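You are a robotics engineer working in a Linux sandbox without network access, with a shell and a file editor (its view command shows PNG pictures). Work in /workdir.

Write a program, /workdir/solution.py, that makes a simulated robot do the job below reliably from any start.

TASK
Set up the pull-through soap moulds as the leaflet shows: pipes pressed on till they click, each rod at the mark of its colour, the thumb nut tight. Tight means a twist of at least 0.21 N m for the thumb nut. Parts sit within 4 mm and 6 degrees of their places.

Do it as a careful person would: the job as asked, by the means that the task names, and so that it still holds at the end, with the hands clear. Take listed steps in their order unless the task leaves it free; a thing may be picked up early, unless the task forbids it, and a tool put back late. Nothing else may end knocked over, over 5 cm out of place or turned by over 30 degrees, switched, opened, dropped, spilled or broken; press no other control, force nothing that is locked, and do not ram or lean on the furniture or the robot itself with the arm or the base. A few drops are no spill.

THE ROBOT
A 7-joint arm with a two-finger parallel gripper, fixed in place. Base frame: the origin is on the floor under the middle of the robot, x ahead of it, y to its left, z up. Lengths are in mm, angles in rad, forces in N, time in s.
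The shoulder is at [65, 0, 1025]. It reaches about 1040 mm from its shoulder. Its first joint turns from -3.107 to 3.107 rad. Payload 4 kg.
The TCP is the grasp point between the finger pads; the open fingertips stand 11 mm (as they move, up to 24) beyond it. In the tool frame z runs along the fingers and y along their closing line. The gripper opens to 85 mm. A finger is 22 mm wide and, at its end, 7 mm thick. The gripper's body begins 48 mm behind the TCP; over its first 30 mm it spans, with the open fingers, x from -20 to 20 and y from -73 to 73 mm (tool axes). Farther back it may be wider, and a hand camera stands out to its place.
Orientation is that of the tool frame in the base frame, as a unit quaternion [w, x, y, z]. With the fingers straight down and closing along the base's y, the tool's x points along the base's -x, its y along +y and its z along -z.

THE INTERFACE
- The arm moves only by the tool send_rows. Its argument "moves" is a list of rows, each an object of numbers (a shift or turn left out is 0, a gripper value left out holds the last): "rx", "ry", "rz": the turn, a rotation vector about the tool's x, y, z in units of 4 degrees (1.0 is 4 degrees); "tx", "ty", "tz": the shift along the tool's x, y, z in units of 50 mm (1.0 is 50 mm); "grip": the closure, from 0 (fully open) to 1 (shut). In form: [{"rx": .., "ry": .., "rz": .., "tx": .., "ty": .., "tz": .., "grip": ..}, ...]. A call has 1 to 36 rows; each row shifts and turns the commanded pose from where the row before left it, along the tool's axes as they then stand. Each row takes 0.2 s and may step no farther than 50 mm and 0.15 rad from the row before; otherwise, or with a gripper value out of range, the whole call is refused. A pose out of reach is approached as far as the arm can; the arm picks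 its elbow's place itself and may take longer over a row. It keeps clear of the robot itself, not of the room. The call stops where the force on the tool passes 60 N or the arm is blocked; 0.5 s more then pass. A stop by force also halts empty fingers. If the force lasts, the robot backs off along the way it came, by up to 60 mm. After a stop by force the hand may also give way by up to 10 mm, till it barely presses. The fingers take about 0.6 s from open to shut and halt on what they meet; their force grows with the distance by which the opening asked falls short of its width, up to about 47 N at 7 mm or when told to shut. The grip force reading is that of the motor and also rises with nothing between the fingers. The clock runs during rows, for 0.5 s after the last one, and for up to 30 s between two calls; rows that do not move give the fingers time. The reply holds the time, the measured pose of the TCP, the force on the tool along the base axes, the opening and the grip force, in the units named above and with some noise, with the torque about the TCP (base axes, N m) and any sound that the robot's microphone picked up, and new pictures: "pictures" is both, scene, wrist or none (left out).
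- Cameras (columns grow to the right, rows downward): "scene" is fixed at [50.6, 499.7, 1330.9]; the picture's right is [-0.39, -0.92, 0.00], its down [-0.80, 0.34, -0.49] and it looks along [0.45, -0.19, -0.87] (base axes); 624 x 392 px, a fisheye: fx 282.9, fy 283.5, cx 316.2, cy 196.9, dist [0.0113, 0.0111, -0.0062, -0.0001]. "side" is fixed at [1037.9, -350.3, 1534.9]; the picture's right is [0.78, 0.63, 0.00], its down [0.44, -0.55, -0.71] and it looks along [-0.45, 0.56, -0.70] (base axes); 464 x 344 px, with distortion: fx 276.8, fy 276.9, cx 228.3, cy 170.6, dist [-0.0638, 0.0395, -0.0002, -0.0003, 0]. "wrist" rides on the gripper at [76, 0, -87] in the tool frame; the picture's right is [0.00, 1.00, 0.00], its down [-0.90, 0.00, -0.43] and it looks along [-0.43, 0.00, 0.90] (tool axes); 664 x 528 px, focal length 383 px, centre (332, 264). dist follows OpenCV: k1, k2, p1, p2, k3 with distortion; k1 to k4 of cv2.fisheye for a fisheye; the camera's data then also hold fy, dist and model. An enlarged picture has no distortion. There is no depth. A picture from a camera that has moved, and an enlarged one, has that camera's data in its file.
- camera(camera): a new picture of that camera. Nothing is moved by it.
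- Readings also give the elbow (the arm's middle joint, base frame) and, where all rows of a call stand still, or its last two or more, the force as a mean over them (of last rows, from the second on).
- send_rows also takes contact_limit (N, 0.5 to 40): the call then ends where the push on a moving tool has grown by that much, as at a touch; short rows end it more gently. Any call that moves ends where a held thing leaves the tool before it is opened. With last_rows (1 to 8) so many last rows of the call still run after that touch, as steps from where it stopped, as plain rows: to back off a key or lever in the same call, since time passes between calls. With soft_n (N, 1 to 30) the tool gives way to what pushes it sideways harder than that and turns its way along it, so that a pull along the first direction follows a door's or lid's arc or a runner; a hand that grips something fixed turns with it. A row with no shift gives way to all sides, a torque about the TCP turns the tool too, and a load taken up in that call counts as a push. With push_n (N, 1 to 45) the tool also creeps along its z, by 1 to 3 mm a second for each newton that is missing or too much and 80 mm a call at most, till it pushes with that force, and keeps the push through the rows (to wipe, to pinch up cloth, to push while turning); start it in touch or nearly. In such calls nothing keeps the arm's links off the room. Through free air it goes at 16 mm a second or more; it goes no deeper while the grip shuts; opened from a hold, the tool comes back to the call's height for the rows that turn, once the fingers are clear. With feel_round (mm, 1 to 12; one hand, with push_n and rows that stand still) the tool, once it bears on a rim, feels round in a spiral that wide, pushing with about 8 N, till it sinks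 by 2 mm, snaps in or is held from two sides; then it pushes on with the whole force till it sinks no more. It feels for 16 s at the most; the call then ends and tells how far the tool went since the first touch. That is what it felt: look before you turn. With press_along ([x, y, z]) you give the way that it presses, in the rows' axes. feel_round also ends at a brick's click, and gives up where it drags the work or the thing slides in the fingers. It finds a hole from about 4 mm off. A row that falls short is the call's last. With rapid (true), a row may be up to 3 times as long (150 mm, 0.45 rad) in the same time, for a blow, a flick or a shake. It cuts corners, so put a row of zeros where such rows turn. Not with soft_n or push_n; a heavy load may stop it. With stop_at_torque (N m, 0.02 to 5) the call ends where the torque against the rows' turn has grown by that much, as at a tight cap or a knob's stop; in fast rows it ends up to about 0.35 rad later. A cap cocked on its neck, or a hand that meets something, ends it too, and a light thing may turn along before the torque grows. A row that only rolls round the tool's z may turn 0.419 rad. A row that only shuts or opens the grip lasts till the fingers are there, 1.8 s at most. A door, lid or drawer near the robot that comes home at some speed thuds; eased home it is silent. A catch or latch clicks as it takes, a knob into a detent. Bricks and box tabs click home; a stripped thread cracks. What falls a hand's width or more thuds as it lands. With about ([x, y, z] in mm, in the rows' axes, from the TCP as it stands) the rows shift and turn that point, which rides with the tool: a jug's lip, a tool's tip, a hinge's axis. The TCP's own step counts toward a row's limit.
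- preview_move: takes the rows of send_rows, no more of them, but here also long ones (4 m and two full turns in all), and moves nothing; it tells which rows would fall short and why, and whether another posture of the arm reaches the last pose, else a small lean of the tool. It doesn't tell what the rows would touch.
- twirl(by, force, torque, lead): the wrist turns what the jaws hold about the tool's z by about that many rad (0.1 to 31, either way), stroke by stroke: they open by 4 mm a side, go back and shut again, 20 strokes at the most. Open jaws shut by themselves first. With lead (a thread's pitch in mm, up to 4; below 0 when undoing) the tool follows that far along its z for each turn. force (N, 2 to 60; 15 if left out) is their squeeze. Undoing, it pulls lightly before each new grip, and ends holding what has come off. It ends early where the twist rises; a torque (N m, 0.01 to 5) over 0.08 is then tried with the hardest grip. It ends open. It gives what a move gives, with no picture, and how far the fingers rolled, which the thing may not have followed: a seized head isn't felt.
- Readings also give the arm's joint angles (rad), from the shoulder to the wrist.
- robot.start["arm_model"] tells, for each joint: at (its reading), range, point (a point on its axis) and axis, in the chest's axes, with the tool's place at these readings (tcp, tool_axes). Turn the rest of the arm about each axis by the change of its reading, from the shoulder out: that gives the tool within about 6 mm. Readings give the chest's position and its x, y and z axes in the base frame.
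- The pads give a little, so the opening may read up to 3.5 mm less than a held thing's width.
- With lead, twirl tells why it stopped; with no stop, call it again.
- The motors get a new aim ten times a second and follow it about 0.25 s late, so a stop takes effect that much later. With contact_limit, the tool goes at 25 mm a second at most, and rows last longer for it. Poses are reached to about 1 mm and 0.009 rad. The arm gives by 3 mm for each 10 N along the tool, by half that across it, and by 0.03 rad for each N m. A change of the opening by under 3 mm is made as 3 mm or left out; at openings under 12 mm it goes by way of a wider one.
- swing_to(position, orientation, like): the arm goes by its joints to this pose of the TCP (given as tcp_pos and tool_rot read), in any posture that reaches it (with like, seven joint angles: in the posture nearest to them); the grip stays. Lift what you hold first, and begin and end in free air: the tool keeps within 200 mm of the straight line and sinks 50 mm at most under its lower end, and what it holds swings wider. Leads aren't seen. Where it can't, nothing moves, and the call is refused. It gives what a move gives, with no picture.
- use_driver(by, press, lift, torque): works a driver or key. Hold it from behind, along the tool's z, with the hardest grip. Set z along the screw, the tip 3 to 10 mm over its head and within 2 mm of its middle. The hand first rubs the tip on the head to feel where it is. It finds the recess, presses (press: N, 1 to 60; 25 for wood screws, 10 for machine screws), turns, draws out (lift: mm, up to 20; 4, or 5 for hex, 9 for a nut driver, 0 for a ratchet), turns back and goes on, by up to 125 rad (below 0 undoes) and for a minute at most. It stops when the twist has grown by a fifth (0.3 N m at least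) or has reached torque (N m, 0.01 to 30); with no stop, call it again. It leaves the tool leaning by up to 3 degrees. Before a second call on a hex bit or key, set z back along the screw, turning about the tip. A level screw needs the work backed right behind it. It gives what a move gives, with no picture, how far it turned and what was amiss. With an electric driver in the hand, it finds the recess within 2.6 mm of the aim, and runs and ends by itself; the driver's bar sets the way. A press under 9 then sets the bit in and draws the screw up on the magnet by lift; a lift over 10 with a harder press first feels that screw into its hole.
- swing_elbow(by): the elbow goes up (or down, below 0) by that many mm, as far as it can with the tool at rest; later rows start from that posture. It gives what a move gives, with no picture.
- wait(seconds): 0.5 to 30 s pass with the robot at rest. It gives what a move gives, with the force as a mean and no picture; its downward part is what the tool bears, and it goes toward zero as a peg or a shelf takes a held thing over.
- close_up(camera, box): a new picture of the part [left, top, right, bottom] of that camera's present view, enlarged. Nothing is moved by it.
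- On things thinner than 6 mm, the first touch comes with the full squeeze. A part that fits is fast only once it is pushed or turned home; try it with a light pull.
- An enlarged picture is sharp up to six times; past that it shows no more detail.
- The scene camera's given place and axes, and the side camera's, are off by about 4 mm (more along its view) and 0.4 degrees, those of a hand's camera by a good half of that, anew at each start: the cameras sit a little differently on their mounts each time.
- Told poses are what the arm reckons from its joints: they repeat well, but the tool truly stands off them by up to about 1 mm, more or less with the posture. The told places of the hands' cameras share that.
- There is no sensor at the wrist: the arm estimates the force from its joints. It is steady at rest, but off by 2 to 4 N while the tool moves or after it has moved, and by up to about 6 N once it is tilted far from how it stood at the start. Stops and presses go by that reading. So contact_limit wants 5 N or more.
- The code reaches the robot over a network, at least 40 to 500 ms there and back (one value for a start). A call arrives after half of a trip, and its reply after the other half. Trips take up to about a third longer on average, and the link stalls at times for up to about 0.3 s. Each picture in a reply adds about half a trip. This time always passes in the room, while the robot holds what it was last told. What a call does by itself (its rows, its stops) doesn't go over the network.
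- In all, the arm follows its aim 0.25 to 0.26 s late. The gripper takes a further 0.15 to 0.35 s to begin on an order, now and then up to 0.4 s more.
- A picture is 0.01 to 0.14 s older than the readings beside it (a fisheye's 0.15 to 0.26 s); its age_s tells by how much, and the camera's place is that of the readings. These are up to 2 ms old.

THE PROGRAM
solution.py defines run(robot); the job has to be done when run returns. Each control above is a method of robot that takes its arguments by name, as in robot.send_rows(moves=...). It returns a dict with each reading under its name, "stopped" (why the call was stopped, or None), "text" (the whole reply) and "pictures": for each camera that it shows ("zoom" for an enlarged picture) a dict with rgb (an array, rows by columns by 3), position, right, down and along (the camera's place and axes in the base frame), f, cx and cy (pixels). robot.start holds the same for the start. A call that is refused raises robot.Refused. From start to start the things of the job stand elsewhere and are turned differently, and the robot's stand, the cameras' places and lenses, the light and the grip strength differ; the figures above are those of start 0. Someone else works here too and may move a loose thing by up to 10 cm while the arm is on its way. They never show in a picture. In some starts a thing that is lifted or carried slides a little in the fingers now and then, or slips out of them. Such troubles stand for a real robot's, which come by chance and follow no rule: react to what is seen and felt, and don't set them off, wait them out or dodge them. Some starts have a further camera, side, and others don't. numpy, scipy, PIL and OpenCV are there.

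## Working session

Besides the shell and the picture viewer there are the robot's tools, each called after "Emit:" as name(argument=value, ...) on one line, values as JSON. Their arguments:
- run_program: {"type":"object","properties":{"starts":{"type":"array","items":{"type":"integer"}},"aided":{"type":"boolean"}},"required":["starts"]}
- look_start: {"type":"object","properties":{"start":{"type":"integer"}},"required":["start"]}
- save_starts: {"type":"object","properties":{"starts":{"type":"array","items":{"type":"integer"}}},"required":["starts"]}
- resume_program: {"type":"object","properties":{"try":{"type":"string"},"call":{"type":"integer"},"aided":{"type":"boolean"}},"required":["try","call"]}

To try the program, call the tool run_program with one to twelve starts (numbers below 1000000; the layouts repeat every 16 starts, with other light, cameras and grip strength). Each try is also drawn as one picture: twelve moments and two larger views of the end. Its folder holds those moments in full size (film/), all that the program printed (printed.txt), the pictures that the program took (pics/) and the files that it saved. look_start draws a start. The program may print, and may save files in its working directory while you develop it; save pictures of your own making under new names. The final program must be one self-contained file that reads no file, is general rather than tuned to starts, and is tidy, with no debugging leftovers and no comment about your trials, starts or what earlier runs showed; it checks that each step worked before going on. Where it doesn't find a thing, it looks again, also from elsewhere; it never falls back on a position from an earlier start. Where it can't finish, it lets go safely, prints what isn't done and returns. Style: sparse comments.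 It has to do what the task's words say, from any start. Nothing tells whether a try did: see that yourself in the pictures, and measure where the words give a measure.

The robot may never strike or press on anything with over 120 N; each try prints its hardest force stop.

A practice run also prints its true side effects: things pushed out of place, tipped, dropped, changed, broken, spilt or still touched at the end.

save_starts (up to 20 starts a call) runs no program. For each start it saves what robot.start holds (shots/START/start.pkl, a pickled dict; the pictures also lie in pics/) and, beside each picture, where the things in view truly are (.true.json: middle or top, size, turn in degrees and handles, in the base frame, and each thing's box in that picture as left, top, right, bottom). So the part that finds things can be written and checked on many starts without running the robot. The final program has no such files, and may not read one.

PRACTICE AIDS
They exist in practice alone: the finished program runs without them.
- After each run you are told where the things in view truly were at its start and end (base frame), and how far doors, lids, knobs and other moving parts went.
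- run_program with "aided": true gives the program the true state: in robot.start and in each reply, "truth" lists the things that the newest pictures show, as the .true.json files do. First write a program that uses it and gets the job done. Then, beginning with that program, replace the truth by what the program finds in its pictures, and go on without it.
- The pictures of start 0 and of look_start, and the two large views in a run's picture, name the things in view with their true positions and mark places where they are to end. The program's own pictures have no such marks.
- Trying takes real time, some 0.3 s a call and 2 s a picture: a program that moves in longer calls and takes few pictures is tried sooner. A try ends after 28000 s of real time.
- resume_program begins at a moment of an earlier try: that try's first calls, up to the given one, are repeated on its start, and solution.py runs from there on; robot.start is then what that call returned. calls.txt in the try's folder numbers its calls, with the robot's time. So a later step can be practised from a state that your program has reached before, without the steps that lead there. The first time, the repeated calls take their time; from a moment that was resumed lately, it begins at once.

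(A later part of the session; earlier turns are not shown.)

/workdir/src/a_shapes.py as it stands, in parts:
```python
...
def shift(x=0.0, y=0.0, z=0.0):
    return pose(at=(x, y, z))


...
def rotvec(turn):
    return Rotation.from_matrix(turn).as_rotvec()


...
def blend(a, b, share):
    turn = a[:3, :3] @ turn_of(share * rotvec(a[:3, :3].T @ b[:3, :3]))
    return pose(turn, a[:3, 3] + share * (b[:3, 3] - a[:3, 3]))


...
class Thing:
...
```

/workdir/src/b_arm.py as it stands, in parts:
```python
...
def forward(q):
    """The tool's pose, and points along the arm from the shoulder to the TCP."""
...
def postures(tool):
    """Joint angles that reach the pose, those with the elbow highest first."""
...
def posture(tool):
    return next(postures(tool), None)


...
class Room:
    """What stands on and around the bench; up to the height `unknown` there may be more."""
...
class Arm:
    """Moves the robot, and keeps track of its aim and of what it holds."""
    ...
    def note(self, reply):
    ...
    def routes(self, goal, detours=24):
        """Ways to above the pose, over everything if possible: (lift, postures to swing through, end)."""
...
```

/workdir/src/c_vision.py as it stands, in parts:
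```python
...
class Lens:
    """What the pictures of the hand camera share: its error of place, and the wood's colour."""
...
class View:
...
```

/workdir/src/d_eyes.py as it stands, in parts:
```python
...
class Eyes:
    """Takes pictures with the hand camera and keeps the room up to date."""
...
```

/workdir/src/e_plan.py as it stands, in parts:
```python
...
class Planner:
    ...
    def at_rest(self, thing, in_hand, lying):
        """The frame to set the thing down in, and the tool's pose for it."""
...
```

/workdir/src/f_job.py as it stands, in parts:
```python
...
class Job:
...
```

```bash
cd /workdir; cat > st.py <<'EOF'
"""Offline helper: load a saved state of a run into the current source."""
import sys, glob, pickle, os
os.environ['OMP_NUM_THREADS']='1'
src = ''.join(open(f).read() for f in sorted(glob.glob('/workdir/src/*.py')))
exec(compile(src, 'src', 'exec'))
np.set_printoptions(precision=2, suppress=True, linewidth=170)
def load(run, name):
    d = pickle.load(open(glob.glob(f'/workdir/runs/{run}*')[0] + f'/state_{name}.pkl', 'rb'))
    job = Job.__new__(Job); r = job.room = Room(); a = job.arm = Arm.__new__(Arm); a.room = r
    e = job.eyes = Eyes.__new__(Eyes); e.arm, e.room, e.lens = a, r, Lens(); job.planner = Planner(r)
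    vars(r).update(d['room']); al = [Thing(**t) for t in d['things']]; r.stand, r.leaflet, *r.parts = al
    vars(e.lens).update(d['lens']); e.marks = d['marks']; a.aim = d['aim']; a.tool = a.aim.copy(); a.in_hand = d['in_hand']; a.held = None if d['held'] is None else al[d['held']]
    a.joints, a.opening = d['joints'], d['opening']
    return job
def load_view(run, n, lens=None):
    d = pickle.load(open(glob.glob(f'/workdir/runs/{run}*')[0] + f'/view{n:03d}.pkl', 'rb'))
    lens = lens or Lens(); lens.error = d['error']; lens.woods = list(d['woods'])
    pic = dict(d['pic']); pic['rgb'] = cv2.imdecode(pic['rgb'], 1)
    return View(pic, d['tool'], d['w'], lens), d
EOF
cat > u1.py <<'EOF'
from st import *
for run, n in (('020_start16', 156), ('020_start16', 167), ('020_start21', 45), ('020_start22', 243)):
    j = load(run, n); a = j.arm
    print(run, n, 'joints', a.joints, 'tcp', a.aim[:3, 3], 'z', a.aim[:3, 2])
    goal, tool = j.planner.at_rest(a.held, a.in_hand, False) or j.planner.at_rest(a.held, a.in_hand, True)
    print(' goal', tool[:3, 3], tool[:3, 2], posture(tool))
    for lift, stops, above in itertools.islice(a.routes(shift(z=30) @ tool), 4):
        print('  lift', lift[:3, 3], 'above', above[:3, 3], 'q', *stops)
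EOF
python3 u1.py; grep -h -c REFUSED runs/020*/log.txt runs/018*/log.txt; grep -n "swing_to" runs/020_start16/calls.txt | tail -n +20 | head -12 | cut -c1-400
```

```text
020_start16 156 joints [ 0.84  1.26 -0.02  0.7  -0.74  1.44 -1.14] tcp [327.62 621.68 813.14] z [-0.62  0.33 -0.71]
 goal [429.79 202.06 841.54] [ 0.25  0.66 -0.71] [-0.01  0.61 -0.    2.36  1.4  -0.74 -0.25]
  lift [327.62 621.68 981.73] above [ 429.79  202.06 1046.54] q [-0.01  0.08 -0.    2.09 -0.98  0.93  1.82]
  lift [327.62 621.68 981.73] above [ 429.79  202.06 1046.54] q [ 0.98  0.17  1.12  2.09 -1.1   1.1   1.94]
  lift [ 323.52  617.05 1021.73] above [ 429.79  202.06 1086.54] q [-0.01  0.03 -0.    2.   -0.9   1.01  1.68]
  lift [ 311.7   603.72 1071.73] above [ 429.79  202.06 1136.54] q [-0.01 -0.02  0.    1.88 -0.83  1.13  1.53]
020_start16 167 joints [ 0.83  1.02 -0.06  0.41 -0.74  1.83 -1.52] tcp [ 311.7   603.72 1071.73] z [-0.62  0.33 -0.71]
 goal [429.79 202.06 841.54] [ 0.25  0.66 -0.71] [-0.01  0.61 -0.    2.36  1.4  -0.74 -0.25]
  lift [ 311.7   603.72 1071.73] above [ 429.79  202.06 1046.54] q [-0.01  0.08 -0.    2.09 -0.98  0.93  1.82]
  lift [ 311.7   603.72 1071.73] above [ 429.79  202.06 1046.54] q [ 0.98  0.17  1.12  2.09 -1.1   1.1   1.94]
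  lift [ 311.7   603.72 1071.73] above [ 429.79  202.06 1086.54] q [-0.01  0.03 -0.    2.   -0.9   1.01  1.68]
  lift [ 311.7   603.72 1071.73] above [ 429.79  202.06 1136.54] q [-0.01 -0.02  0.    1.88 -0.83  1.13  1.53]
020_start21 45 joints [0.99 1.21 0.17 0.73 0.43 1.51 1.32] tcp [552.18 384.81 814.47] z [ 0.28 -0.55 -0.79]
 goal [248.52 344.16 801.67] [ 0.75 -0.01 -0.66] [ 1.5   0.83 -0.27  2.19 -1.76 -1.07  0.14]
  lift [552.18 384.81 990.45] above [ 248.52  344.16 1006.67] q [ 1.26  0.34 -0.56  2.04  1.03  1.34 -2.37]
  lift [552.18 384.81 990.45] above [ 248.52  344.16 1006.67] q [ 0.98  0.43 -0.96  2.04  1.11  1.51 -2.46]
  lift [ 544.94  374.94 1030.45] above [ 248.52  344.16 1046.67] q [ 1.17  0.28 -0.66  1.97  1.    1.42 -2.25]
  lift [ 544.94  374.94 1030.45] above [ 248.52  344.16 1046.67] q [ 0.89  0.38 -1.07  1.97  1.08  1.58 -2.35]
020_start22 243 joints [ 1.11  0.75 -0.12  2.1  -1.9   0.58  2.78] tcp [ 80.37 534.08 814.88] z [-0.38  0.6  -0.71]
 goal [188.28 438.82 842.25] [-0.67  0.19 -0.72] [ 0.85  0.83  0.    1.63 -0.74  1.19 -0.66]
  lift [ 80.37 534.08 981.54] above [ 188.28  438.82 1047.25] q [ 0.85  0.54 -0.    1.41 -0.68  1.59 -1.  ]
  lift [ 80.37 534.08 981.54] above [ 188.28  438.82 1047.25] q [ 1.06  0.56  0.35  1.41 -0.8   1.68 -0.89]
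  lift [ 80.37 534.08 981.54] above [ 188.28  438.82 1047.25] q [ 0.64  0.56 -0.35  1.41 -0.54  1.5  -1.12]
  lift [  80.37  534.08 1021.54] above [ 188.28  438.82 1087.25] q [ 0.85  0.51 -0.    1.33 -0.68  1.67 -1.07]
312
9
2
1
0
312
312
0
0
0
0
0
105:105 226.6 s swing_to
116:116 242.2 s swing_to
118:118 245.7 s swing_to
122:122 254.9 s swing_to
126:126 261.9 s swing_to
128:128 271.6 s swing_to
147:147 305.8 s swing_to
160:160 412.5 s swing_to
```

```bash
cd /workdir; cat > u2.py <<'EOF'
from st import *
import re
out=[]
for f in sorted(glob.glob('runs/0[12]*/replies.txt')):
    qs = [np.array(eval(m)) for m in re.findall(r'joint angles: (\[[^\]]*\])', open(f).read())]
    for a, b in zip(qs, qs[1:]):
        if abs(a-b).max() > 2.3:
            path = np.array([forward(q)[0][:3,3] for q in np.linspace(a,b,30)])
            dev = norm(path - np.linspace(path[0], path[-1], 30), axis=1).max()
            out.append((abs(a-b).max(), f[5:16], a, b, dev, min(path[0,2],path[-1,2]) - path[:,2].min()))
for o in sorted(out, key=lambda o:-o[0])[:25]: print('%.2f'%o[0], o[1], o[2], o[3], '%.0f %.0f'%o[4:])
print(len(out))
EOF
python3 u2.py; grep -A3 REFUSED runs/020_start17/log.txt | head -30 | cut -c1-200; sed -n 156,162p runs/020_start16/calls.txt; grep -n "def swing" -A14 src_old1/b_arm.py | head -40
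```

```text
4.42 020_start18 [-0.54  0.67  0.91  1.24 -0.53  1.42 -2.77] [-1.66  0.23 -0.77  2.16 -1.61 -0.2   1.65] 116 16
3.41 018_start19 [ 0.96  0.46 -0.06  1.8  -0.94  1.   -1.12] [ 0.16  0.51 -0.06  1.48 -0.58  1.66  2.29] 44 0
3.26 018_start19 [ 0.81 -0.28 -0.36  2.19 -0.63  0.98  2.63] [ 1.03 -0.15 -0.02  2.12 -0.39  0.75 -0.63] 3 0
3.26 020_start19 [ 0.83 -0.28 -0.34  2.2  -0.63  0.97  2.63] [ 0.99 -0.16 -0.06  2.13 -0.4   0.75 -0.62] 3 0
3.21 020_start18 [ 0.18  1.18  0.85  0.44  0.01  1.83 -2.82] [-0.3   1.04  0.05  0.41 -0.04  1.7   0.39] 31 17
3.14 020_start18 [-0.32  1.01  0.    0.41 -0.    1.73  0.39] [-0.55  0.7   0.9   1.25 -0.56  1.39 -2.75] 39 15
3.12 018_start28 [ 0.74  0.5   0.01  1.52 -0.01  1.17  0.07] [ 1.34  0.68  1.06  1.55 -0.6   1.33 -3.05] 29 20
3.10 018_start31 [-0.21  0.49 -0.01  1.53 -0.    1.15  0.04] [ 0.44  0.69  1.12  1.56 -0.63  1.33 -3.06] 34 24
3.05 018_start28 [ 1.42  0.62 -0.36  1.56  1.15  1.08  1.24] [ 0.82  0.1  -0.01  2.07  0.99  0.91 -1.81] 71 0
2.99 020_start23 [ 1.97 -0.26  1.64  2.22  0.94  1.06 -1.22] [-1.03  0.15  0.09  2.16 -0.79  1.06  1.19] 118 16
2.99 017_start28 [ 0.24  0.44 -0.05  1.7  -0.56  1.57 -0.72] [-0.11  0.21 -0.02  2.06 -1.    1.41  2.27] 9 0
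2.98 020_start19 [ 0.82  0.43 -0.07  1.87 -0.92  1.06 -1.03] [ 0.34  0.08 -0.03  2.08 -0.89  1.1   1.95] 16 0
2.96 020_start17 [0.4  0.23 0.   1.99 0.71 1.06 0.84] [-0.68  0.36  0.03  2.05  1.49  0.64 -2.12] 71 0
2.95 020_start23 [ 0.99  0.65 -0.02  1.44  0.63  1.55  0.8 ] [ 0.27  0.12 -0.06  2.07  0.84  1.26 -2.15] 51 0
2.93 020_start18 [ 0.02  0.44 -0.03  1.61  0.02  1.09  0.11] [ 0.19  1.18  0.87  0.44 -0.    1.83 -2.82] 61 2
2.86 018_start31 [ 0.37  0.2   0.17  2.04 -1.15  0.5   1.56] [ 0.44  0.69 -0.28  1.18 -0.59  1.44 -1.3 ] 64 0
2.85 020_start17 [ 1.5   0.83  0.9   0.75 -0.63  1.75 -2.85] [ 1.16  0.24 -0.04  1.87  0.01  0.24 -0.01] 83 30
2.84 020_start20 [ 0.36  0.47  0.79  1.08 -0.33  1.71 -2.82] [ 0.43  0.04  0.1   1.68 -0.02  0.96  0.02] 26 5
2.79 020_start19 [ 0.51  0.27  0.02  1.66 -0.22  0.72 -0.98] [ 0.36  1.18 -0.01  0.41 -0.75  1.78  1.81] 40 0
2.77 018_start31 [-0.04  0.43  0.04  1.61 -0.01  1.1  -0.61] [ 0.13  0.23 -0.01  2.28 -1.61  0.47  2.15] 88 8
2.76 017_start28 [ 1.38  0.65 -0.01  1.44  0.42  1.72  0.53] [ 0.69  0.23 -0.79  2.01  0.95  1.4  -2.24] 18 0
2.69 020_start18 [ 0.35  0.45  0.46  1.6  -0.21  1.14 -2.67] [ 0.83  0.7  -0.01  1.13  0.01  1.32  0.02] 45 1
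2.68 020_start18 [0.97 0.98 0.   0.49 0.   1.67 0.  ] [ 0.34  0.43  0.44  1.56 -0.19  1.2  -2.68] 85 0
2.66 020_start19 [ 1.68  0.57 -0.41  2.22  1.13  1.5  -2.67] [ 0.91  0.48 -0.05  1.1   0.02  1.55 -0.02] 81 2
2.63 017_start28 [-0.32  0.5  -0.04  2.14 -0.93  1.29  2.65] [ 0.66 -0.24 -0.01  1.98 -0.01  0.97  0.01] 64 1
61
 393.8 REFUSED swing_to it found no way there; nothing moved
 403.6 in_fingers v63 <pipe [639.3 344.7 830.8] t0.1 s0.88 err[-0.7 -0.3  1.8] T0> d [-0.6 -1.4  0.3] rot [ 0. -0.  0.] w 55.90
 405.8 in_fingers v64 <pipe [640.4 344.2 816.2] t0.1 s0.88 err[-0.6 -0.8  2.2] T0> d [0.4 0.4 0.1] rot [-0.   0.1 -0. ] w 55.90
 410.4    reply stopped in row 9: touch {} tcp [635.1 340.6 843.9] F [ 0.8 -0.7  3.7] w 55.90 
--
 561.2 REFUSED swing_to it found no way there; nothing moved
 562.5 REFUSED swing_to it found no way there; nothing moved
 562.5 REFUSED swing_to it found no way there; nothing moved
 562.5 REFUSED swing_to it found no way there; nothing moved
 562.5 REFUSED swing_to it found no way there; nothing moved
 562.5 REFUSED swing_to it found no way there; nothing moved
 562.5 REFUSED swing_to it found no way there; nothing moved
 562.5 REFUSED swing_to it found no way there; nothing moved
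 562.5 !! set_down [] v86
 562.5 PRINT found no way for the arm
 562.5 == ('pipe', 2) call 280 real 750 cpu 117
156 317.7 s close_up
157 320.3 s send_rows
158 321.9 s send_rows
159 323.2 s send_rows
160 412.5 s swing_to
161 414.4 s send_rows
162 417.6 s send_rows
205:    def swing(self, goal, q):
206-        x, y, z, w = Rotation.from_matrix(goal[:3, :3]).as_quat().tolist()
207-        try:
208-            reply = self.robot.swing_to(position=goal[:3, 3].tolist(), orientation=[w, x, y, z],
209-                                        like=q.tolist())
210-        except self.robot.Refused:
211-            return False
212-        self.note(reply)
213-        self.aim = self.tool.copy() if reply["stopped"] else goal
214-        if reply["stopped"]:
215-            raise Trouble(f"the arm was stopped on its way: {reply['stopped']}")
216-        return True
217-
218-    def passable(self, tools, cloud, margin):
219-        room = self.room
--
223:    def swing_is_clear(self, start, end, cloud):
224-        qs = np.linspace(start, end, int(abs(end - start).max() / 0.07) + 3)
225-        if not all(clear_of_itself(q) for q in qs[2:]):
226-            return False
227-        tools = [forward(q)[0] for q in qs]
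228-        path = np.array([t[:3, 3] for t in tools])
229-        if min(path[0, 2], path[-1, 2]) - path[:, 2].min() > 30:
230-            return False
231-        if norm(path - np.linspace(path[0], path[-1], len(path)), axis=1).max() > 170:
232-            return False
233-        return self.passable(tools, cloud, 18)
234-
235-    def summit(self, low, height, cloud):
236-        """A pose that high over the bench, with room round it and a clear way down to the low one."""
237-        room = self.room
```

```bash
cd /workdir; cat > u3.py <<'EOF'
from st import *
import re
def cases(run, n, t):
    j = load(run, n); a = j.arm
    goal, tool = j.planner.at_rest(a.held, a.in_hand, False) or j.planner.at_rest(a.held, a.in_hand, True)
    for lift, stops, above in itertools.islice(a.routes(shift(z=30) @ tool), 1):
        first = min(postures(lift), key=lambda q: norm(q - a.joints))
        tools = [forward(q)[0] for q in np.linspace(first, stops[-1], 11)]
        print(run, first.round(3).tolist(), stops[-1].round(3).tolist())
        for t in tools: print('    ', t[:3,3], t[:3,2], t[:3,0])
cases('020_start16', 156, 0); cases('020_start21', 45, 0); cases('020_start22', 243, 0); cases('020_start17', 280, 0)
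EOF
python3 u3.py; python3 - <<'EOF'
import pickle
d=pickle.load(open('/workdir/shots/0/start.pkl','rb'))
for j in d['arm_model']['joints'] if 'joints' in d['arm_model'] else d['arm_model'].items(): print(j)
EOF
```

```text
020_start16 [0.845, 1.12, 0.0, 0.474, -0.766, 1.717, -1.389] [-0.012, 0.085, -0.0, 2.092, -0.982, 0.93, 1.821]
     [327.62 621.68 981.73] [-0.62  0.33 -0.71] [ 0.63 -0.34 -0.7 ]
     [ 367.87  594.16 1005.68] [-0.58  0.43 -0.7 ] [ 0.72 -0.14 -0.68]
     [ 402.95  560.53 1026.7 ] [-0.52  0.51 -0.69] [ 0.81  0.04 -0.58]
     [ 432.01  521.73 1044.35] [-0.44  0.59 -0.68] [ 0.89  0.18 -0.42]
     [ 454.33  478.82 1058.23] [-0.36  0.65 -0.67] [ 0.93  0.29 -0.22]
     [ 469.38  432.94 1067.96] [-0.26  0.7  -0.67] [0.93 0.36 0.01]
     [ 476.8   385.31 1073.26] [-0.16  0.73 -0.67] [0.88 0.41 0.24]
     [ 476.42  337.16 1073.89] [-0.06  0.74 -0.67] [0.77 0.46 0.44]
     [ 468.28  289.75 1069.7 ] [ 0.05  0.73 -0.68] [0.63 0.51 0.59]
     [ 452.6   244.33 1060.58] [ 0.15  0.71 -0.69] [0.45 0.58 0.69]
     [ 429.79  202.06 1046.54] [ 0.25  0.66 -0.71] [0.26 0.66 0.71]
020_start21 [0.978, 1.096, 0.215, 0.426, 0.434, 1.871, 1.551] [1.258, 0.337, -0.56, 2.038, 1.034, 1.342, -2.367]
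     [552.18 384.81 990.45] [ 0.28 -0.55 -0.79] [-0.59  0.55 -0.59]
     [527.75 384.76 991.63] [ 0.28 -0.55 -0.79] [-0.34  0.71 -0.62]
     [500.04 385.29 992.55] [ 0.31 -0.55 -0.78] [-0.06  0.81 -0.59]
     [469.79 385.81 993.64] [ 0.35 -0.53 -0.77] [ 0.2   0.84 -0.5 ]
     [437.73 385.72 995.15] [ 0.4  -0.51 -0.76] [ 0.42  0.84 -0.35]
     [404.59 384.44 997.1 ] [ 0.46 -0.47 -0.75] [ 0.58  0.8  -0.14]
     [371.08 381.44 999.4 ] [ 0.53 -0.42 -0.74] [0.69 0.72 0.09]
     [ 337.91  376.25 1001.81] [ 0.6  -0.34 -0.72] [0.73 0.6  0.33]
     [ 305.85  368.49 1004.04] [ 0.67 -0.24 -0.71] [0.73 0.43 0.54]
     [ 275.73  357.85 1005.77] [ 0.72 -0.13 -0.68] [0.69 0.22 0.68]
     [ 248.52  344.16 1006.67] [ 0.75 -0.01 -0.66] [ 0.66 -0.01  0.75]
020_start22 [1.197, 0.361, 0.0, 1.974, -1.197, 0.657, 1.879] [0.85, 0.538, -0.0, 1.411, -0.675, 1.585, -0.996]
     [ 80.37 534.08 981.54] [-0.38  0.6  -0.71] [-0.38  0.6   0.7 ]
     [ 83.18 537.25 991.67] [-0.43  0.58 -0.7 ] [-0.16  0.71  0.69]
     [  87.92  537.18 1000.76] [-0.47  0.55 -0.69] [0.06 0.8  0.6 ]
     [  94.57  534.01 1008.81] [-0.51  0.52 -0.68] [0.26 0.85 0.45]
     [ 103.12  527.9  1015.87] [-0.55  0.48 -0.68] [0.43 0.86 0.26]
     [ 113.5   519.01 1022.05] [-0.58  0.44 -0.68] [0.57 0.82 0.04]
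     [ 125.62  507.5  1027.54] [-0.61  0.4  -0.69] [ 0.67  0.72 -0.18]
     [ 139.35  493.56 1032.53] [-0.63  0.35 -0.7 ] [ 0.74  0.55 -0.39]
     [ 154.52  477.34 1037.3 ] [-0.65  0.3  -0.7 ] [ 0.76  0.34 -0.55]
     [ 170.91  459.03 1042.11] [-0.66  0.24 -0.71] [ 0.75  0.08 -0.66]
     [ 188.28  438.82 1047.25] [-0.67  0.19 -0.72] [ 0.69 -0.2  -0.69]
020_start17 [1.196, 0.343, 0.0, 1.663, -0.028, 0.349, 0.036] [-0.543, 0.659, 0.0, 0.906, -0.728, 1.838, -1.281]
     [ 293.63  601.95 1070.13] [ 0.25  0.66 -0.71] [0.25 0.66 0.71]
     [ 381.43  553.48 1057.06] [ 0.29  0.56 -0.77] [0.55 0.56 0.61]
     [ 454.33  494.34 1047.68] [ 0.29  0.48 -0.83] [0.79 0.37 0.49]
     [ 512.61  428.42 1042.62] [ 0.25  0.42 -0.87] [0.94 0.11 0.33]
     [ 557.35  358.53 1042.38] [ 0.21  0.39 -0.9 ] [ 0.98 -0.16  0.16]
     [ 589.8   286.43 1047.18] [ 0.15  0.4  -0.9 ] [ 0.91 -0.41 -0.03]
     [ 610.97  213.03 1057.  ] [ 0.11  0.43 -0.9 ] [ 0.77 -0.61 -0.2 ]
     [ 621.32  138.74 1071.53] [ 0.08  0.49 -0.87] [ 0.57 -0.74 -0.36]
     [ 620.66   63.93 1090.18] [ 0.07  0.55 -0.83] [ 0.34 -0.8  -0.5 ]
     [ 608.31  -10.75 1112.11] [ 0.08  0.62 -0.78] [ 0.11 -0.78 -0.61]
     [ 583.35  -84.06 1136.3 ] [ 0.11  0.68 -0.72] [-0.1  -0.71 -0.69]
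('at', [1.54462, 0.13823, -0.00209, 1.56085, -0.00035, 1.44251, 1.59575])
('range', [[-3.05433, 3.05433], [-2.19911, 2.19911], [-3.05433, 3.05433], [0.03491, 2.53073], [-3.05433, 3.05433], [-2.04204, 2.04204], [-3.05433, 3.05433]])
('point', [[60.0, 0.0, -128.4], [65.4, -0.1, 0.0], [72.5, 28.7, 208.4], [66.9, 57.8, 416.7], [65.5, 264.6, 390.1], [67.9, 369.7, 376.5], [67.6, 369.7, 209.1]])
('axis', [[0.0, 0.0, 1.0], [-0.9997, 0.0263, 0.0], [-0.0036, -0.1378, -0.9905], [-0.9997, 0.0242, 0.0003], [-0.0239, -0.9915, 0.128], [-0.9997, 0.0242, 0.0006], [0.0006, 0.0, 1.0]])
('slides', [False, False, False, False, False, False, False])
('tcp', [67.5, 369.7, 67.0])
('tool_axes', [[-1.0, -0.0008, 0.0006], [-0.0008, 1.0, 0.0], [-0.0006, 0.0, -1.0]])
```

```bash
cd /workdir; cat > e5.py <<'EOF'


def run(robot):
    np.set_printoptions(precision=2, suppress=True, linewidth=170)
    arm = Arm(robot, Room())
    def sw(q, like=True):
        goal = forward(q)[0]
        x, y, z, w = Rotation.from_matrix(goal[:3, :3]).as_quat().tolist()
        try:
            r = robot.swing_to(position=goal[:3, 3].tolist(), orientation=[w, x, y, z], **({'like': list(map(float, q))} if like else {}))
            arm.note(r); arm.aim = goal
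            return 'ok %.2f' % abs(arm.joints - q).max()
        except robot.Refused as e:
            return 'REF'
    def to(q):
        for n in (1, 2, 3, 5):
            a = arm.joints
            if all(sw(p) != 'REF' for p in np.linspace(a, q, n + 1)[1:]): return n
    C = [([1.197, 0.361, 0.0, 1.974, -1.197, 0.657, 1.879], [0.85, 0.538, -0.0, 1.411, -0.675, 1.585, -0.996]),
         ([0.845, 1.12, 0.0, 0.474, -0.766, 1.717, -1.389], [-0.012, 0.085, -0.0, 2.092, -0.982, 0.93, 1.821]),
         ([0.978, 1.096, 0.215, 0.426, 0.434, 1.871, 1.551], [1.258, 0.337, -0.56, 2.038, 1.034, 1.342, -2.367])]
    for a, b in C:
        a, b = np.array(a), np.array(b); a[1] -= 0.15; b[1] -= 0.15
        print('to a', to(a), arm.joints)
        for s in (1, 0.9, 0.75, 0.5):
            r = sw(a + s * (b - a)); print(' share', s, r, arm.joints)
            if r != 'REF': break
EOF
cat src/a_shapes.py src/b_arm.py e5.py > solution.py
```

```text
(no output)
```

Emit:
run_program(starts=[22], aided=true)

```text
start 22: the program ran to its end; ended at 44 s after 6 calls; force stops 0; side effects: none; picture: runs/021_start22/film.png
truly, at the start (base frame, mm): column stand middle [393.0, 472.0, 832.0], turned 133.0 degrees; pipe bung middle [-50.0, 751.0, 755.0], turned 54.0 degrees; pipe bung middle [322.0, 305.0, 755.0], turned -40.0 degrees; pipe bung middle [353.0, 668.0, 755.0], turned 142.0 degrees; pink pull rod middle [638.0, 293.0, 822.0], turned -180.0 degrees; green pull rod middle [510.0, 367.0, 814.0], turned 135.0 degrees; brown pull rod middle [703.0, 253.0, 822.0], turned -124.0 degrees; three-armed yoke middle [513.0, 202.0, 764.0], turned -45.0 degrees; clear pipe middle [60.0, 569.0, 776.0], turned 99.0 degrees; clear pipe middle [86.0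, 687.0, 808.0], turned -45.0 degrees; clear pipe middle [163.0, 842.0, 768.0], turned -125.0 degrees; thumb nut middle [658.0, 145.0, 750.0], turned -154.0 degrees; pull rod board middle [552.0, 220.0, 749.0], turned -45.0 degrees
truly, at the end (base frame, mm): column stand middle [393.0, 472.0, 832.0], turned 133.0 degrees; pipe bung middle [-50.0, 751.0, 755.0], turned 54.0 degrees; pipe bung middle [322.0, 305.0, 755.0], turned -40.0 degrees; pipe bung middle [353.0, 668.0, 755.0], turned 142.0 degrees; pink pull rod middle [638.0, 293.0, 822.0], turned -180.0 degrees; green pull rod middle [510.0, 367.0, 814.0], turned 135.0 degrees; brown pull rod middle [703.0, 253.0, 822.0], turned -124.0 degrees; three-armed yoke middle [513.0, 202.0, 764.0], turned -45.0 degrees; clear pipe middle [60.0, 569.0, 776.0], turned 99.0 degrees; clear pipe middle [86.0, 687.0, 808.0], turned -45.0 degrees; clear pipe middle [163.0, 842.0, 768.0], turned -125.0 degrees; thumb nut middle [658.0, 145.0, 750.0], turned -154.0 degrees
to a 1 [ 1.15  0.21 -0.05  1.97 -1.18  0.64  1.87]
 share 1 ok 0.04 [ 0.87  0.39  0.04  1.41 -0.69  1.59 -0.99]
to a 1 [ 0.85  0.97  0.01  0.47 -0.78  1.73 -1.39]
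 share 1 ok 0.05 [ 0.03 -0.07  0.04  2.09 -0.98  0.93  1.81]
to a 1 [0.98 0.94 0.22 0.43 0.43 1.87 1.56]
 share 1 ok 0.02 [ 1.26  0.2  -0.56  2.02  1.04  1.35 -2.37]
```

```bash
cd /workdir; cat > u2.py <<'EOF'
from st import *
import re
def stats(a,b):
    T = [forward(q)[0] for q in np.linspace(a,b,31)]
    dev = max(norm(rotvec(t[:3,:3].T @ blend(T[0],T[-1],k/30)[:3,:3])) for k,t in enumerate(T))
    tot = sum(norm(rotvec(s[:3,:3].T @ t[:3,:3])) for s,t in zip(T,T[1:]))
    net = norm(rotvec(T[0][:3,:3].T @ T[-1][:3,:3]))
    up = np.array([t[2,:3] for t in T]); 
    span = np.arccos(np.clip(up[0]@up[-1],-1,1)); ex = (np.arccos(np.clip(up@up[0],-1,1)) + np.arccos(np.clip(up@up[-1],-1,1))).max() - span
    mx = np.minimum(np.arccos(np.clip(up@up[0],-1,1)), np.arccos(np.clip(up@up[-1],-1,1))).max()
    return np.array([dev, tot, net, span, ex, mx])
out=[]
for f in sorted(glob.glob('runs/0[12]*/replies.txt')):
    txt = open(f).read()
    qs = [np.array(eval(m)) for m in re.findall(r'joint angles: (\[[^\]]*\])', txt)]
    ws = [float(m) for m in re.findall(r'grip_width: ([0-9.]*)', txt)]
    gs = [float(m) for m in re.findall(r'grasp_force: ([-0-9.]*)', txt)]
    for a, b, w, g in zip(qs, qs[1:], ws, gs):
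        if abs(a-b).max() > 1.2 and g > 20:
            out.append((stats(a,b), f[5:16], a, b, w))
for o in sorted(out, key=lambda o:-o[0][1])[:25]: print(*o)
print(len(out))
C = [([1.197, 0.361, 0.0, 1.974, -1.197, 0.657, 1.879], [0.85, 0.538, -0.0, 1.411, -0.675, 1.585, -0.996]),
         ([0.845, 1.12, 0.0, 0.474, -0.766, 1.717, -1.389], [-0.012, 0.085, -0.0, 2.092, -0.982, 0.93, 1.821]),
         ([0.978, 1.096, 0.215, 0.426, 0.434, 1.871, 1.551], [1.258, 0.337, -0.56, 2.038, 1.034, 1.342, -2.367]),
         ([1.196, 0.343, 0.0, 1.663, -0.028, 0.349, 0.036],[-0.543, 0.659, 0.0, 0.906, -0.728, 1.838, -1.281])]
for a,b in C: print('refused', stats(np.array(a),np.array(b)))
EOF
python3 u2.py
```

```text
[3.04 4.23 2.05 0.03 0.16 0.09] 020_start18 [-0.32  1.01  0.    0.41 -0.    1.73  0.39] [-0.55  0.7   0.9   1.25 -0.56  1.39 -2.75] 4.8
[3.09 3.79 2.49 0.01 0.08 0.04] 020_start18 [0.97 0.98 0.   0.49 0.   1.67 0.  ] [ 0.34  0.43  0.44  1.56 -0.19  1.2  -2.68] 55.9
[3.11 3.72 2.6  1.56 0.55 1.04] 018_start28 [ 1.42  0.62 -0.36  1.56  1.15  1.08  1.24] [ 0.82  0.1  -0.01  2.07  0.99  0.91 -1.81] 54.7
[3.12 3.67 2.62 0.05 0.23 0.14] 018_start31 [-0.21  0.49 -0.01  1.53 -0.    1.15  0.04] [ 0.44  0.69  1.12  1.56 -0.63  1.33 -3.06] 32.5
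[3.12 3.66 2.63 0.11 0.21 0.16] 018_start28 [ 0.74  0.5   0.01  1.52 -0.01  1.17  0.07] [ 1.34  0.68  1.06  1.55 -0.6   1.33 -3.05] 32.3
[3.13 3.35 2.94 1.57 0.52 1.04] 020_start23 [ 0.99  0.65 -0.02  1.44  0.63  1.55  0.8 ] [ 0.27  0.12 -0.06  2.07  0.84  1.26 -2.15] 54.7
[0.14 3.14 3.13 1.49 0.42 0.92] 020_start17 [0.4  0.23 0.   1.99 0.71 1.06 0.84] [-0.68  0.36  0.03  2.05  1.49  0.64 -2.12] 4.8
[0.04 3.11 3.1  1.56 0.53 1.02] 018_start19 [ 0.96  0.46 -0.06  1.8  -0.94  1.   -1.12] [ 0.16  0.51 -0.06  1.48 -0.58  1.66  2.29] 56.0
[0.31 3.04 2.99 1.55 0.18 0.84] 020_start17 [ 1.18  0.34 -0.02  1.66 -0.02  0.35  0.04] [-0.54  0.66  0.01  0.91 -0.73  1.84 -1.28] 55.9
[0.19 2.82 2.79 1.03 0.09 0.56] 018_start31 [ 1.45 -0.34 -0.03  2.24  0.45  0.9   0.41] [-0.08 -0.34  0.01  2.25 -0.47  0.9  -0.36] 56.0
[0.15 2.81 2.8  1.48 0.5  0.96] 018_start26 [ 1.5   0.74 -0.26  1.21  0.51  1.82  0.51] [ 1.12  0.09  0.01  2.1   0.92  1.11 -2.  ] 55.0
[0.01 2.8  2.8  0.02 0.01 0.01] 020_start23 [ 0.38  0.1  -0.01  1.99 -0.    1.05  0.04] [ 0.04  0.36  0.06  1.65 -0.01  1.15 -2.35] 55.3
[0.05 2.8  2.8  1.03 0.22 0.62] 018_start26 [ 0.74  0.05 -0.06  1.94  0.3   0.69  0.83] [ 0.13  0.04  0.08  1.94 -0.3   0.68 -0.84] 55.0
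[0.18 2.76 2.73 1.56 0.52 1.03] 020_start19 [ 0.82  0.43 -0.07  1.87 -0.92  1.06 -1.03] [ 0.34  0.08 -0.03  2.08 -0.89  1.1   1.95] 54.8
[0.3  2.71 2.63 1.82 0.53 1.15] 017_start28 [ 0.24  0.44 -0.05  1.7  -0.56  1.57 -0.72] [-0.11  0.21 -0.02  2.06 -1.    1.41  2.27] 56.0
[0.   2.67 2.67 0.01 0.   0.01] 018_start31 [ 1.    0.62 -0.01  1.21  0.01  1.32 -0.1 ] [-0.29  0.36  0.01  1.64  0.    1.14 -1.46] 55.1
[0.18 2.63 2.61 1.59 0.44 0.99] 017_start28 [ 1.38  0.65 -0.01  1.44  0.42  1.72  0.53] [ 0.69  0.23 -0.79  2.01  0.95  1.4  -2.24] 56.0
[0.18 2.61 2.6  1.57 0.2  0.88] 020_start17 [ 1.07  0.85 -0.03  1.05  0.87  1.17  1.49] [ 0.81  0.43  0.39  1.64 -0.52  0.35  0.44] 55.9
[0.04 2.58 2.58 0.08 0.08 0.08] 020_start18 [0.15 0.54 0.   1.45 0.01 1.19 0.02] [ 0.58  0.62  0.75  1.46 -0.42  1.28 -2.2 ] 32.4
[0.02 2.58 2.58 0.07 0.04 0.06] 020_start19 [ 0.91  0.72 -0.02  1.09  0.02  1.36 -0.04] [ 1.13  0.75  0.45  1.1  -0.29  1.4  -2.42] 32.5
[0.04 2.58 2.57 0.08 0.09 0.08] 020_start17 [ 0.17  0.43 -0.01  1.64  0.    1.11 -0.08] [ 0.71  0.52  0.82  1.66 -0.41  1.2  -2.25] 32.6
[0.22 2.47 2.42 1.52 0.43 0.96] 020_start19 [ 0.43  1.15 -0.05  0.41 -0.73  1.75  1.74] [ 0.63  0.72  0.01  1.25 -0.34  1.83 -0.46] 55.5
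[0.76 2.45 1.75 1.62 0.29 0.93] 017_start26 [ 1.5   0.75 -0.26  1.21  0.52  1.8   0.49] [-0.22  0.23  0.02  2.04 -0.96  1.3   2.25] 55.0
[0.74 2.32 1.58 1.57 0.42 0.97] 020_start19 [ 0.72  0.55 -1.1   2.25  1.35  1.35 -2.53] [ 0.53  0.75 -0.03  1.45 -0.44  1.59 -0.53] 56.0
[0.43 2.3  2.1  1.55 0.51 1.02] 018_start31 [ 0.37  0.2   0.17  2.04 -1.15  0.5   1.56] [ 0.44  0.69 -0.28  1.18 -0.59  1.44 -1.3 ] 54.8
68
refused [0.28 2.69 2.63 1.55 0.57 1.03]
refused [0.47 2.4  2.17 1.57 0.58 1.06]
refused [0.42 2.78 2.63 1.5  0.65 1.05]
refused [0.31 3.04 2.99 1.55 0.18 0.85]
```

```bash
cd /workdir; grep -v "^ *[0-9.]* *\(search\|recognise\|place\)" runs/020_start20/log.txt | cut -c1-220 | sed -n 1,100p
```

```text
  70.2 calibrated [-1.6 -3.8 -5.8] [0.08, 0.03, -0.16] level 741.60 ('pink', 'green', 'brown')
 405.3 == ('bung', 0) call 102 real 642 cpu 222
 473.6 seek [<green rod LOST [ 0.   0.  74.5] t0.0 s0.00>] -> None v62
 473.6 == ('bung', 0) call 128 real 705 cpu 241
 473.6 PICK <bung [504.4 137.3 756.1] t0.1 s0.00 err[ 0.4 -0.7  1.1] T0> pitch 0.00 w 56.00 lean 0.10 ytilt 0.00
 492.0 in_fingers v65 <bung [504.6 137.7 787.2] t0.6 s0.74 err[ 0.6 -0.3  2.2] T0> d [-0.7 -0.   0.8] rot [-0.1 -0.7  0. ] w 56.10
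 492.0 == ('bung', 0) call 139 real 720 cpu 242
 501.4 in_fingers v68 <bung [554.8 -28.9 806.2] t0.2 s0.71 err[0.8 0.1 2.2] T0> d [-0.3  0.2 -0.6] rot [-0. -0. -0.] w 56.10
 504.7 in_fingers v69 <bung [554.  -27.7 790.6] t0.2 s0.71 err[1.  0.3 2.6] T0> d [ 0.2  0.1 -0.1] rot [-0.2 -0.  -0. ] w 56.10
 509.7    reply stopped in row 11: touch {} tcp [554.9 -27.3 792.2] F [ 1.9 -2.1 -3.6] w 56.10 
 509.7 lower [[554.  -28.2 759.6] -3 1.00] -> 1.88 v69
 513.2 check_seat [<bung [554.  -28.2 774.6] t0.0 s0.71 err[-0.  -0.2  0.6] T1> [bung 0]] -> None v70
 513.2 == ('bung', 1) call 152 real 745 cpu 244
 513.2 PICK <bung [350.1 158.1 756.1] t0.9 s0.00 err[ 0.1 -0.9  1.1] T0> pitch 0.00 w 56.00 lean 0.92 ytilt -0.00
 532.9 in_fingers v73 <bung [350.6 159.1 785.9] t0.5 s0.75 err[0.6 0.1 1.9] T0> d [-0.7  0.2  1.2] rot [ 0.  -0.5  0. ] w 56.10
 532.9 == ('bung', 1) call 164 real 760 cpu 246
 545.4 in_fingers v76 <bung [463.4  15.2 805.9] t0.3 s0.77 err[0.4 0.2 1.9] T0> d [ 0.1  0.4 -0.5] rot [ 0.1 -0.2  0. ] w 56.10
 548.8 in_fingers v77 <bung [464.2  14.6 789.4] t0.2 s0.76 err[0.2 0.6 2.4] T1> d [-0.2 -0.4  0.3] rot [0.1 0.  0. ] w 56.10
 553.9    reply stopped in row 12: touch {} tcp [464.2  15.5 793.1] F [1.1 0.1 2.1] w 56.10 
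 553.9 lower [[464.5  14.7 759.6] -3 1.00] -> 1.83 v77
 557.1 check_seat [<bung [464.5  14.7 774.6] t0.0 s0.76 err[ 0.5 -0.3  0.6] T1> [bung 1]] -> None v78
 557.1 == ('bung', 2) call 177 real 786 cpu 248
 557.1 PICK <bung [276.8 -27.5 754.5] t0.9 s0.00 err[-0.2 -0.5 -0.5] T0> pitch 12.00 w 56.00 lean 12.94 ytilt 0.00
 578.0 in_fingers v81 <bung [279.2 -27.4 786.5] t0.4 s0.75 err[ 1.2 -0.4  1.5] T0> d [0.2 0.  0.5] rot [-0.3 -0.5  0.1] w 55.40
 578.0 == ('bung', 2) call 189 real 803 cpu 249
 585.6 in_fingers v83 <bung [ 319.7 -159.3  786.4] t0.1 s0.72 err[ 0.7 -0.3  1.4] T0> d [-0.5 -0.2 -0.3] rot [ 0.   0.1 -0. ] w 55.40
 588.4 in_fingers v84 <bung [ 320.5 -159.9  771. ] t0.1 s0.71 err[0.5 0.1 1. ] T0> d [0.4 0.1 0.2] rot [-0.1 -0.   0. ] w 55.40
 593.2    reply stopped in row 10: touch {} tcp [ 322.6 -161.5  772.1] F [ 0.6 -2.   1.6] w 55.40 
 593.2 lower [[ 320.  -160.   741.6] -4 1.00] -> -0.20 v84
 596.6 set_down [] -> None v85
 596.6 == ('bung', 2) call 201 real 825 cpu 250
 596.6 PICK <bung [ 320.3 -159.9  756.8] t0.0 s0.71 err[ 1.3 -0.9  1.8] T0> pitch 0.00 w 56.00 lean 0.00 ytilt 0.00
 614.6 in_fingers v88 <bung [ 319.6 -159.6  787.1] t0.4 s0.76 err[ 0.6 -0.6  2.1] T0> d [-0.4 -0.2  0.3] rot [-0.2 -0.4  0. ] w 55.10
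 614.6 == ('bung', 2) call 213 real 838 cpu 252
 626.2 in_fingers v91 <bung [472.2 -85.  805.4] t0.1 s0.72 err[ 0.2 -0.   1.4] T1> d [-0.9 -0.5 -0. ] rot [-0.  0. -0.] w 55.10
 629.2 in_fingers v92 <bung [471.9 -84.5 790.8] t0.2 s0.70 err[ 0.9 -0.5  1.8] T1> d [0.7 0.5 0.2] rot [-0.1  0.  -0. ] w 55.10
 632.9    reply stopped in row 3: touch {} tcp [473.2 -85.5 805.8] F [ 0.6 -1.   1.5] w 55.10 
 632.9 lower [[472.  -84.3 759.6] -3 1.00] -> 15.04 v92
 650.4    reply  {'the tool went since the first touch': [-0.8, -2.3, -0.1]} tcp [472.6 -87.6 805.4] F [2.3 2.  8.4] w 55.10 
 650.4 push [9 0.40] -> tcp [472.6 -87.6 805.4] F [2.3 2.  8.4] v92
 651.6    reply stopped in row 2: touch {} tcp [471.6 -89.3 805.5] F [ 2.5 -1.2  1.5] w 55.10 
 651.6 lower [[472.  -84.3 759.6] -4 3.00] -> 14.74 v92
 668.9    reply  {'the tool went since the first touch': [-1.0, -2.6, -0.1]} tcp [470.4 -91.3 805.4] F [1.  1.2 8.7] w 55.10 
 668.9 push [9 0.40] -> tcp [470.4 -91.3 805.4] F [1.  1.2 8.7] v92
 670.2    reply stopped in row 3: touch {} tcp [470.  -91.8 805.5] F [ 1.8 -0.4  0.5] w 55.10 
 670.2 lower [[472.  -84.3 759.6] -4 3.00] -> 14.74 v92
 687.3    reply  {'the tool went since the first touch': [1.1, -3.2, 0.0]} tcp [471.6 -95.2 805.4] F [ 0.4 -0.3  7.6] w 55.10 
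 687.3 push [9 0.40] -> tcp [471.6 -95.2 805.4] F [ 0.4 -0.3  7.6] v92
 688.6    reply stopped in row 3: touch {} tcp [470.9 -94.7 805.9] F [-0.6 -1.9  1.2] w 55.10 
 688.6 lower [[472.  -84.3 759.6] -4 3.00] -> 15.14 v92
 689.7 PRINT the bung would not go in
 689.7 == ('bung', 2) call 230 real 938 cpu 254
 695.9 in_fingers v95 <bung [470.6 -83.3 804.8] t2.0 s0.70 err[ 0.6 -0.3  1.8] T2> d [ 0.4  0.2 -0.1] rot [-0.   2.1 -0. ] w 55.10
 699.1 in_fingers v96 <bung [471.6 -83.  790.9] t0.5 s0.71 err[ 0.6 -1.   1.9] T0> d [-0.5 -0.4  0. ] rot [ 0.  -0.3  0. ] w 55.10
 702.7    reply stopped in row 4: touch {} tcp [471.2 -84.6 803.9] F [ 0.4 -1.6  4.9] w 55.10 
 702.7 lower [[471.8 -84.1 759.6] -3 1.00] -> 13.23 v96
 719.9    reply  {'the tool went since the first touch': [0.0, 1.4, -0.2]} tcp [471.2 -83.1 803.6] F [-1.3 -0.8  9.4] w 55.10 
 719.9 push [9 0.40] -> tcp [471.2 -83.1 803.6] F [-1.3 -0.8  9.4] v96
 721.2    reply stopped in row 3: touch {} tcp [471.3 -83.  803.7] F [ 2.2 -0.8  2.1] w 55.10 
 721.2 lower [[471.8 -84.1 759.6] -4 3.00] -> 13.04 v96
 738.3    reply  {'the tool went since the first touch': [-2.5, 0.5, -0.4]} tcp [469.7 -82.6 803.4] F [ 1.4 -1.8  7.7] w 55.10 
 738.3 push [9 0.40] -> tcp [469.7 -82.6 803.4] F [ 1.4 -1.8  7.7] v96
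 739.6    reply stopped in row 3: touch {} tcp [469.9 -81.9 803.6] F [ 1.1 -1.9  1.5] w 55.10 
 739.6 lower [[471.8 -84.1 759.6] -4 3.00] -> 12.94 v96
 756.8    reply  {'the tool went since the first touch': [1.9, 0.0, 0.0]} tcp [471.3 -82.7 803.6] F [-0.9  1.1  9.1] w 55.10 
 756.8 push [9 0.40] -> tcp [471.3 -82.7 803.6] F [-0.9  1.1  9.1] v96
 758.1    reply stopped in row 3: touch {} tcp [471.5 -83.  803.8] F [1.3 0.1 1.2] w 55.10 
 758.1 lower [[471.8 -84.1 759.6] -4 3.00] -> 13.13 v96
 759.2 PRINT the bung would not go in
 759.2 == ('bung', 2) call 247 real 1036 cpu 256
 765.6 in_fingers v99 <bung [471.6 -84.3 805.6] t5.8 s0.72 err[ 0.6 -0.3  1.6] T6> d [ 0.   0.1 -0.4] rot [ 0.1  5.6 -0. ] w 55.10
 768.9 in_fingers v100 <bung [472.4 -84.4 790.9] t0.2 s0.73 err[ 0.4 -0.4  1.9] T1> d [-0.2  0.5  0.6] rot [ 0.1 -0.  -0. ] w 55.10
 773.0    reply stopped in row 7: touch {} tcp [473.  -85.7 803.3] F [ 0.3 -1.1  1.7] w 55.10 
 773.0 lower [[472.1 -84.2 759.6] -3 1.00] -> 12.70 v100
 790.4    reply  {'the tool went since the first touch': [1.5, -0.6, 0.1]} tcp [474.4 -86.8 803.4] F [-0.5  2.2 10. ] w 55.10 
 790.4 push [9 0.40] -> tcp [474.4 -86.8 803.4] F [-0.5  2.2 10. ] v100
 791.7    reply stopped in row 3: touch {} tcp [473.9 -87.6 803.3] F [ 0.8 -0.1  0.9] w 55.10 
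 791.7 lower [[472.1 -84.2 759.6] -4 3.00] -> 12.69 v100
 809.0    reply  {'the tool went since the first touch': [-0.9, -3.2, 0.3]} tcp [473.2 -90.9 803.5] F [ 1.9 -1.5  6.4] w 55.10 
 809.0 push [9 0.40] -> tcp [473.2 -90.9 803.5] F [ 1.9 -1.5  6.4] v100
 810.3    reply stopped in row 2: touch {} tcp [473.4 -91.1 803.6] F [ 0.3 -1.5  0.4] w 55.10 
 810.3 lower [[472.1 -84.2 759.6] -4 3.00] -> 12.99 v100
 827.6    reply  {'the tool went since the first touch': [-0.2, -2.4, 0.1]} tcp [472.3 -92.7 803.7] F [2.1 2.9 9.2] w 55.10 
 827.6 push [9 0.40] -> tcp [472.3 -92.7 803.7] F [2.1 2.9 9.2] v100
 828.8    reply stopped in row 2: touch {} tcp [472.  -93.7 803.7] F [1.4 0.2 1.2] w 55.10 
 828.8 lower [[472.1 -84.2 759.6] -4 3.00] -> 13.10 v100
 830.0 PRINT the bung would not go in
 830.0 == ('bung', 2) call 264 real 1133 cpu 257
 835.9 in_fingers v103 <bung [470.9 -85.3 806.2] t5.9 s0.75 err[ 0.9 -0.3  1.2] T6> d [-0.  -0.4 -1.1] rot [ 0.2  5.6 -0. ] w 55.10
 839.3 in_fingers v104 <bung [471.3 -85.5 790.5] t0.2 s0.75 err[ 0.3 -0.5  1.5] T0> d [ 0.3 -0.   0.4] rot [-0.  -0.1  0. ] w 55.10
 843.3    reply stopped in row 6: touch {} tcp [472.8 -89.4 802.9] F [ 0.1 -1.4  2.6] w 55.10 
 843.3 lower [[472.2 -84.4 759.6] -3 1.00] -> 13.29 v104
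 860.5    reply  {'the tool went since the first touch': [-0.5, 2.6, -0.3]} tcp [472.1 -86.6 802.2] F [-0.1 -2.9  7.3] w 55.10 
 860.5 push [9 0.40] -> tcp [472.1 -86.6 802.2] F [-0.1 -2.9  7.3] v104
 861.8    reply stopped in row 3: touch {} tcp [472.  -85.6 802.1] F [ 1.7 -0.4  1.6] w 55.10 
 861.8 lower [[472.2 -84.4 759.6] -4 3.00] -> 12.51 v104
 879.1    reply  {'the tool went since the first touch': [0.7, 0.7, -0.2]} tcp [472.7 -84.9 802. ] F [-0.7  2.6 11.9] w 55.10 
 879.1 push [9 0.40] -> tcp [472.7 -84.9 802. ] F [-0.7  2.6 11.9] v104
 880.4    reply stopped in row 3: touch {} tcp [471.7 -86.2 802.1] F [ 0.  -1.4  1. ] w 55.10 
 880.4 lower [[472.2 -84.4 759.6] -4 3.00] -> 12.51 v104
```

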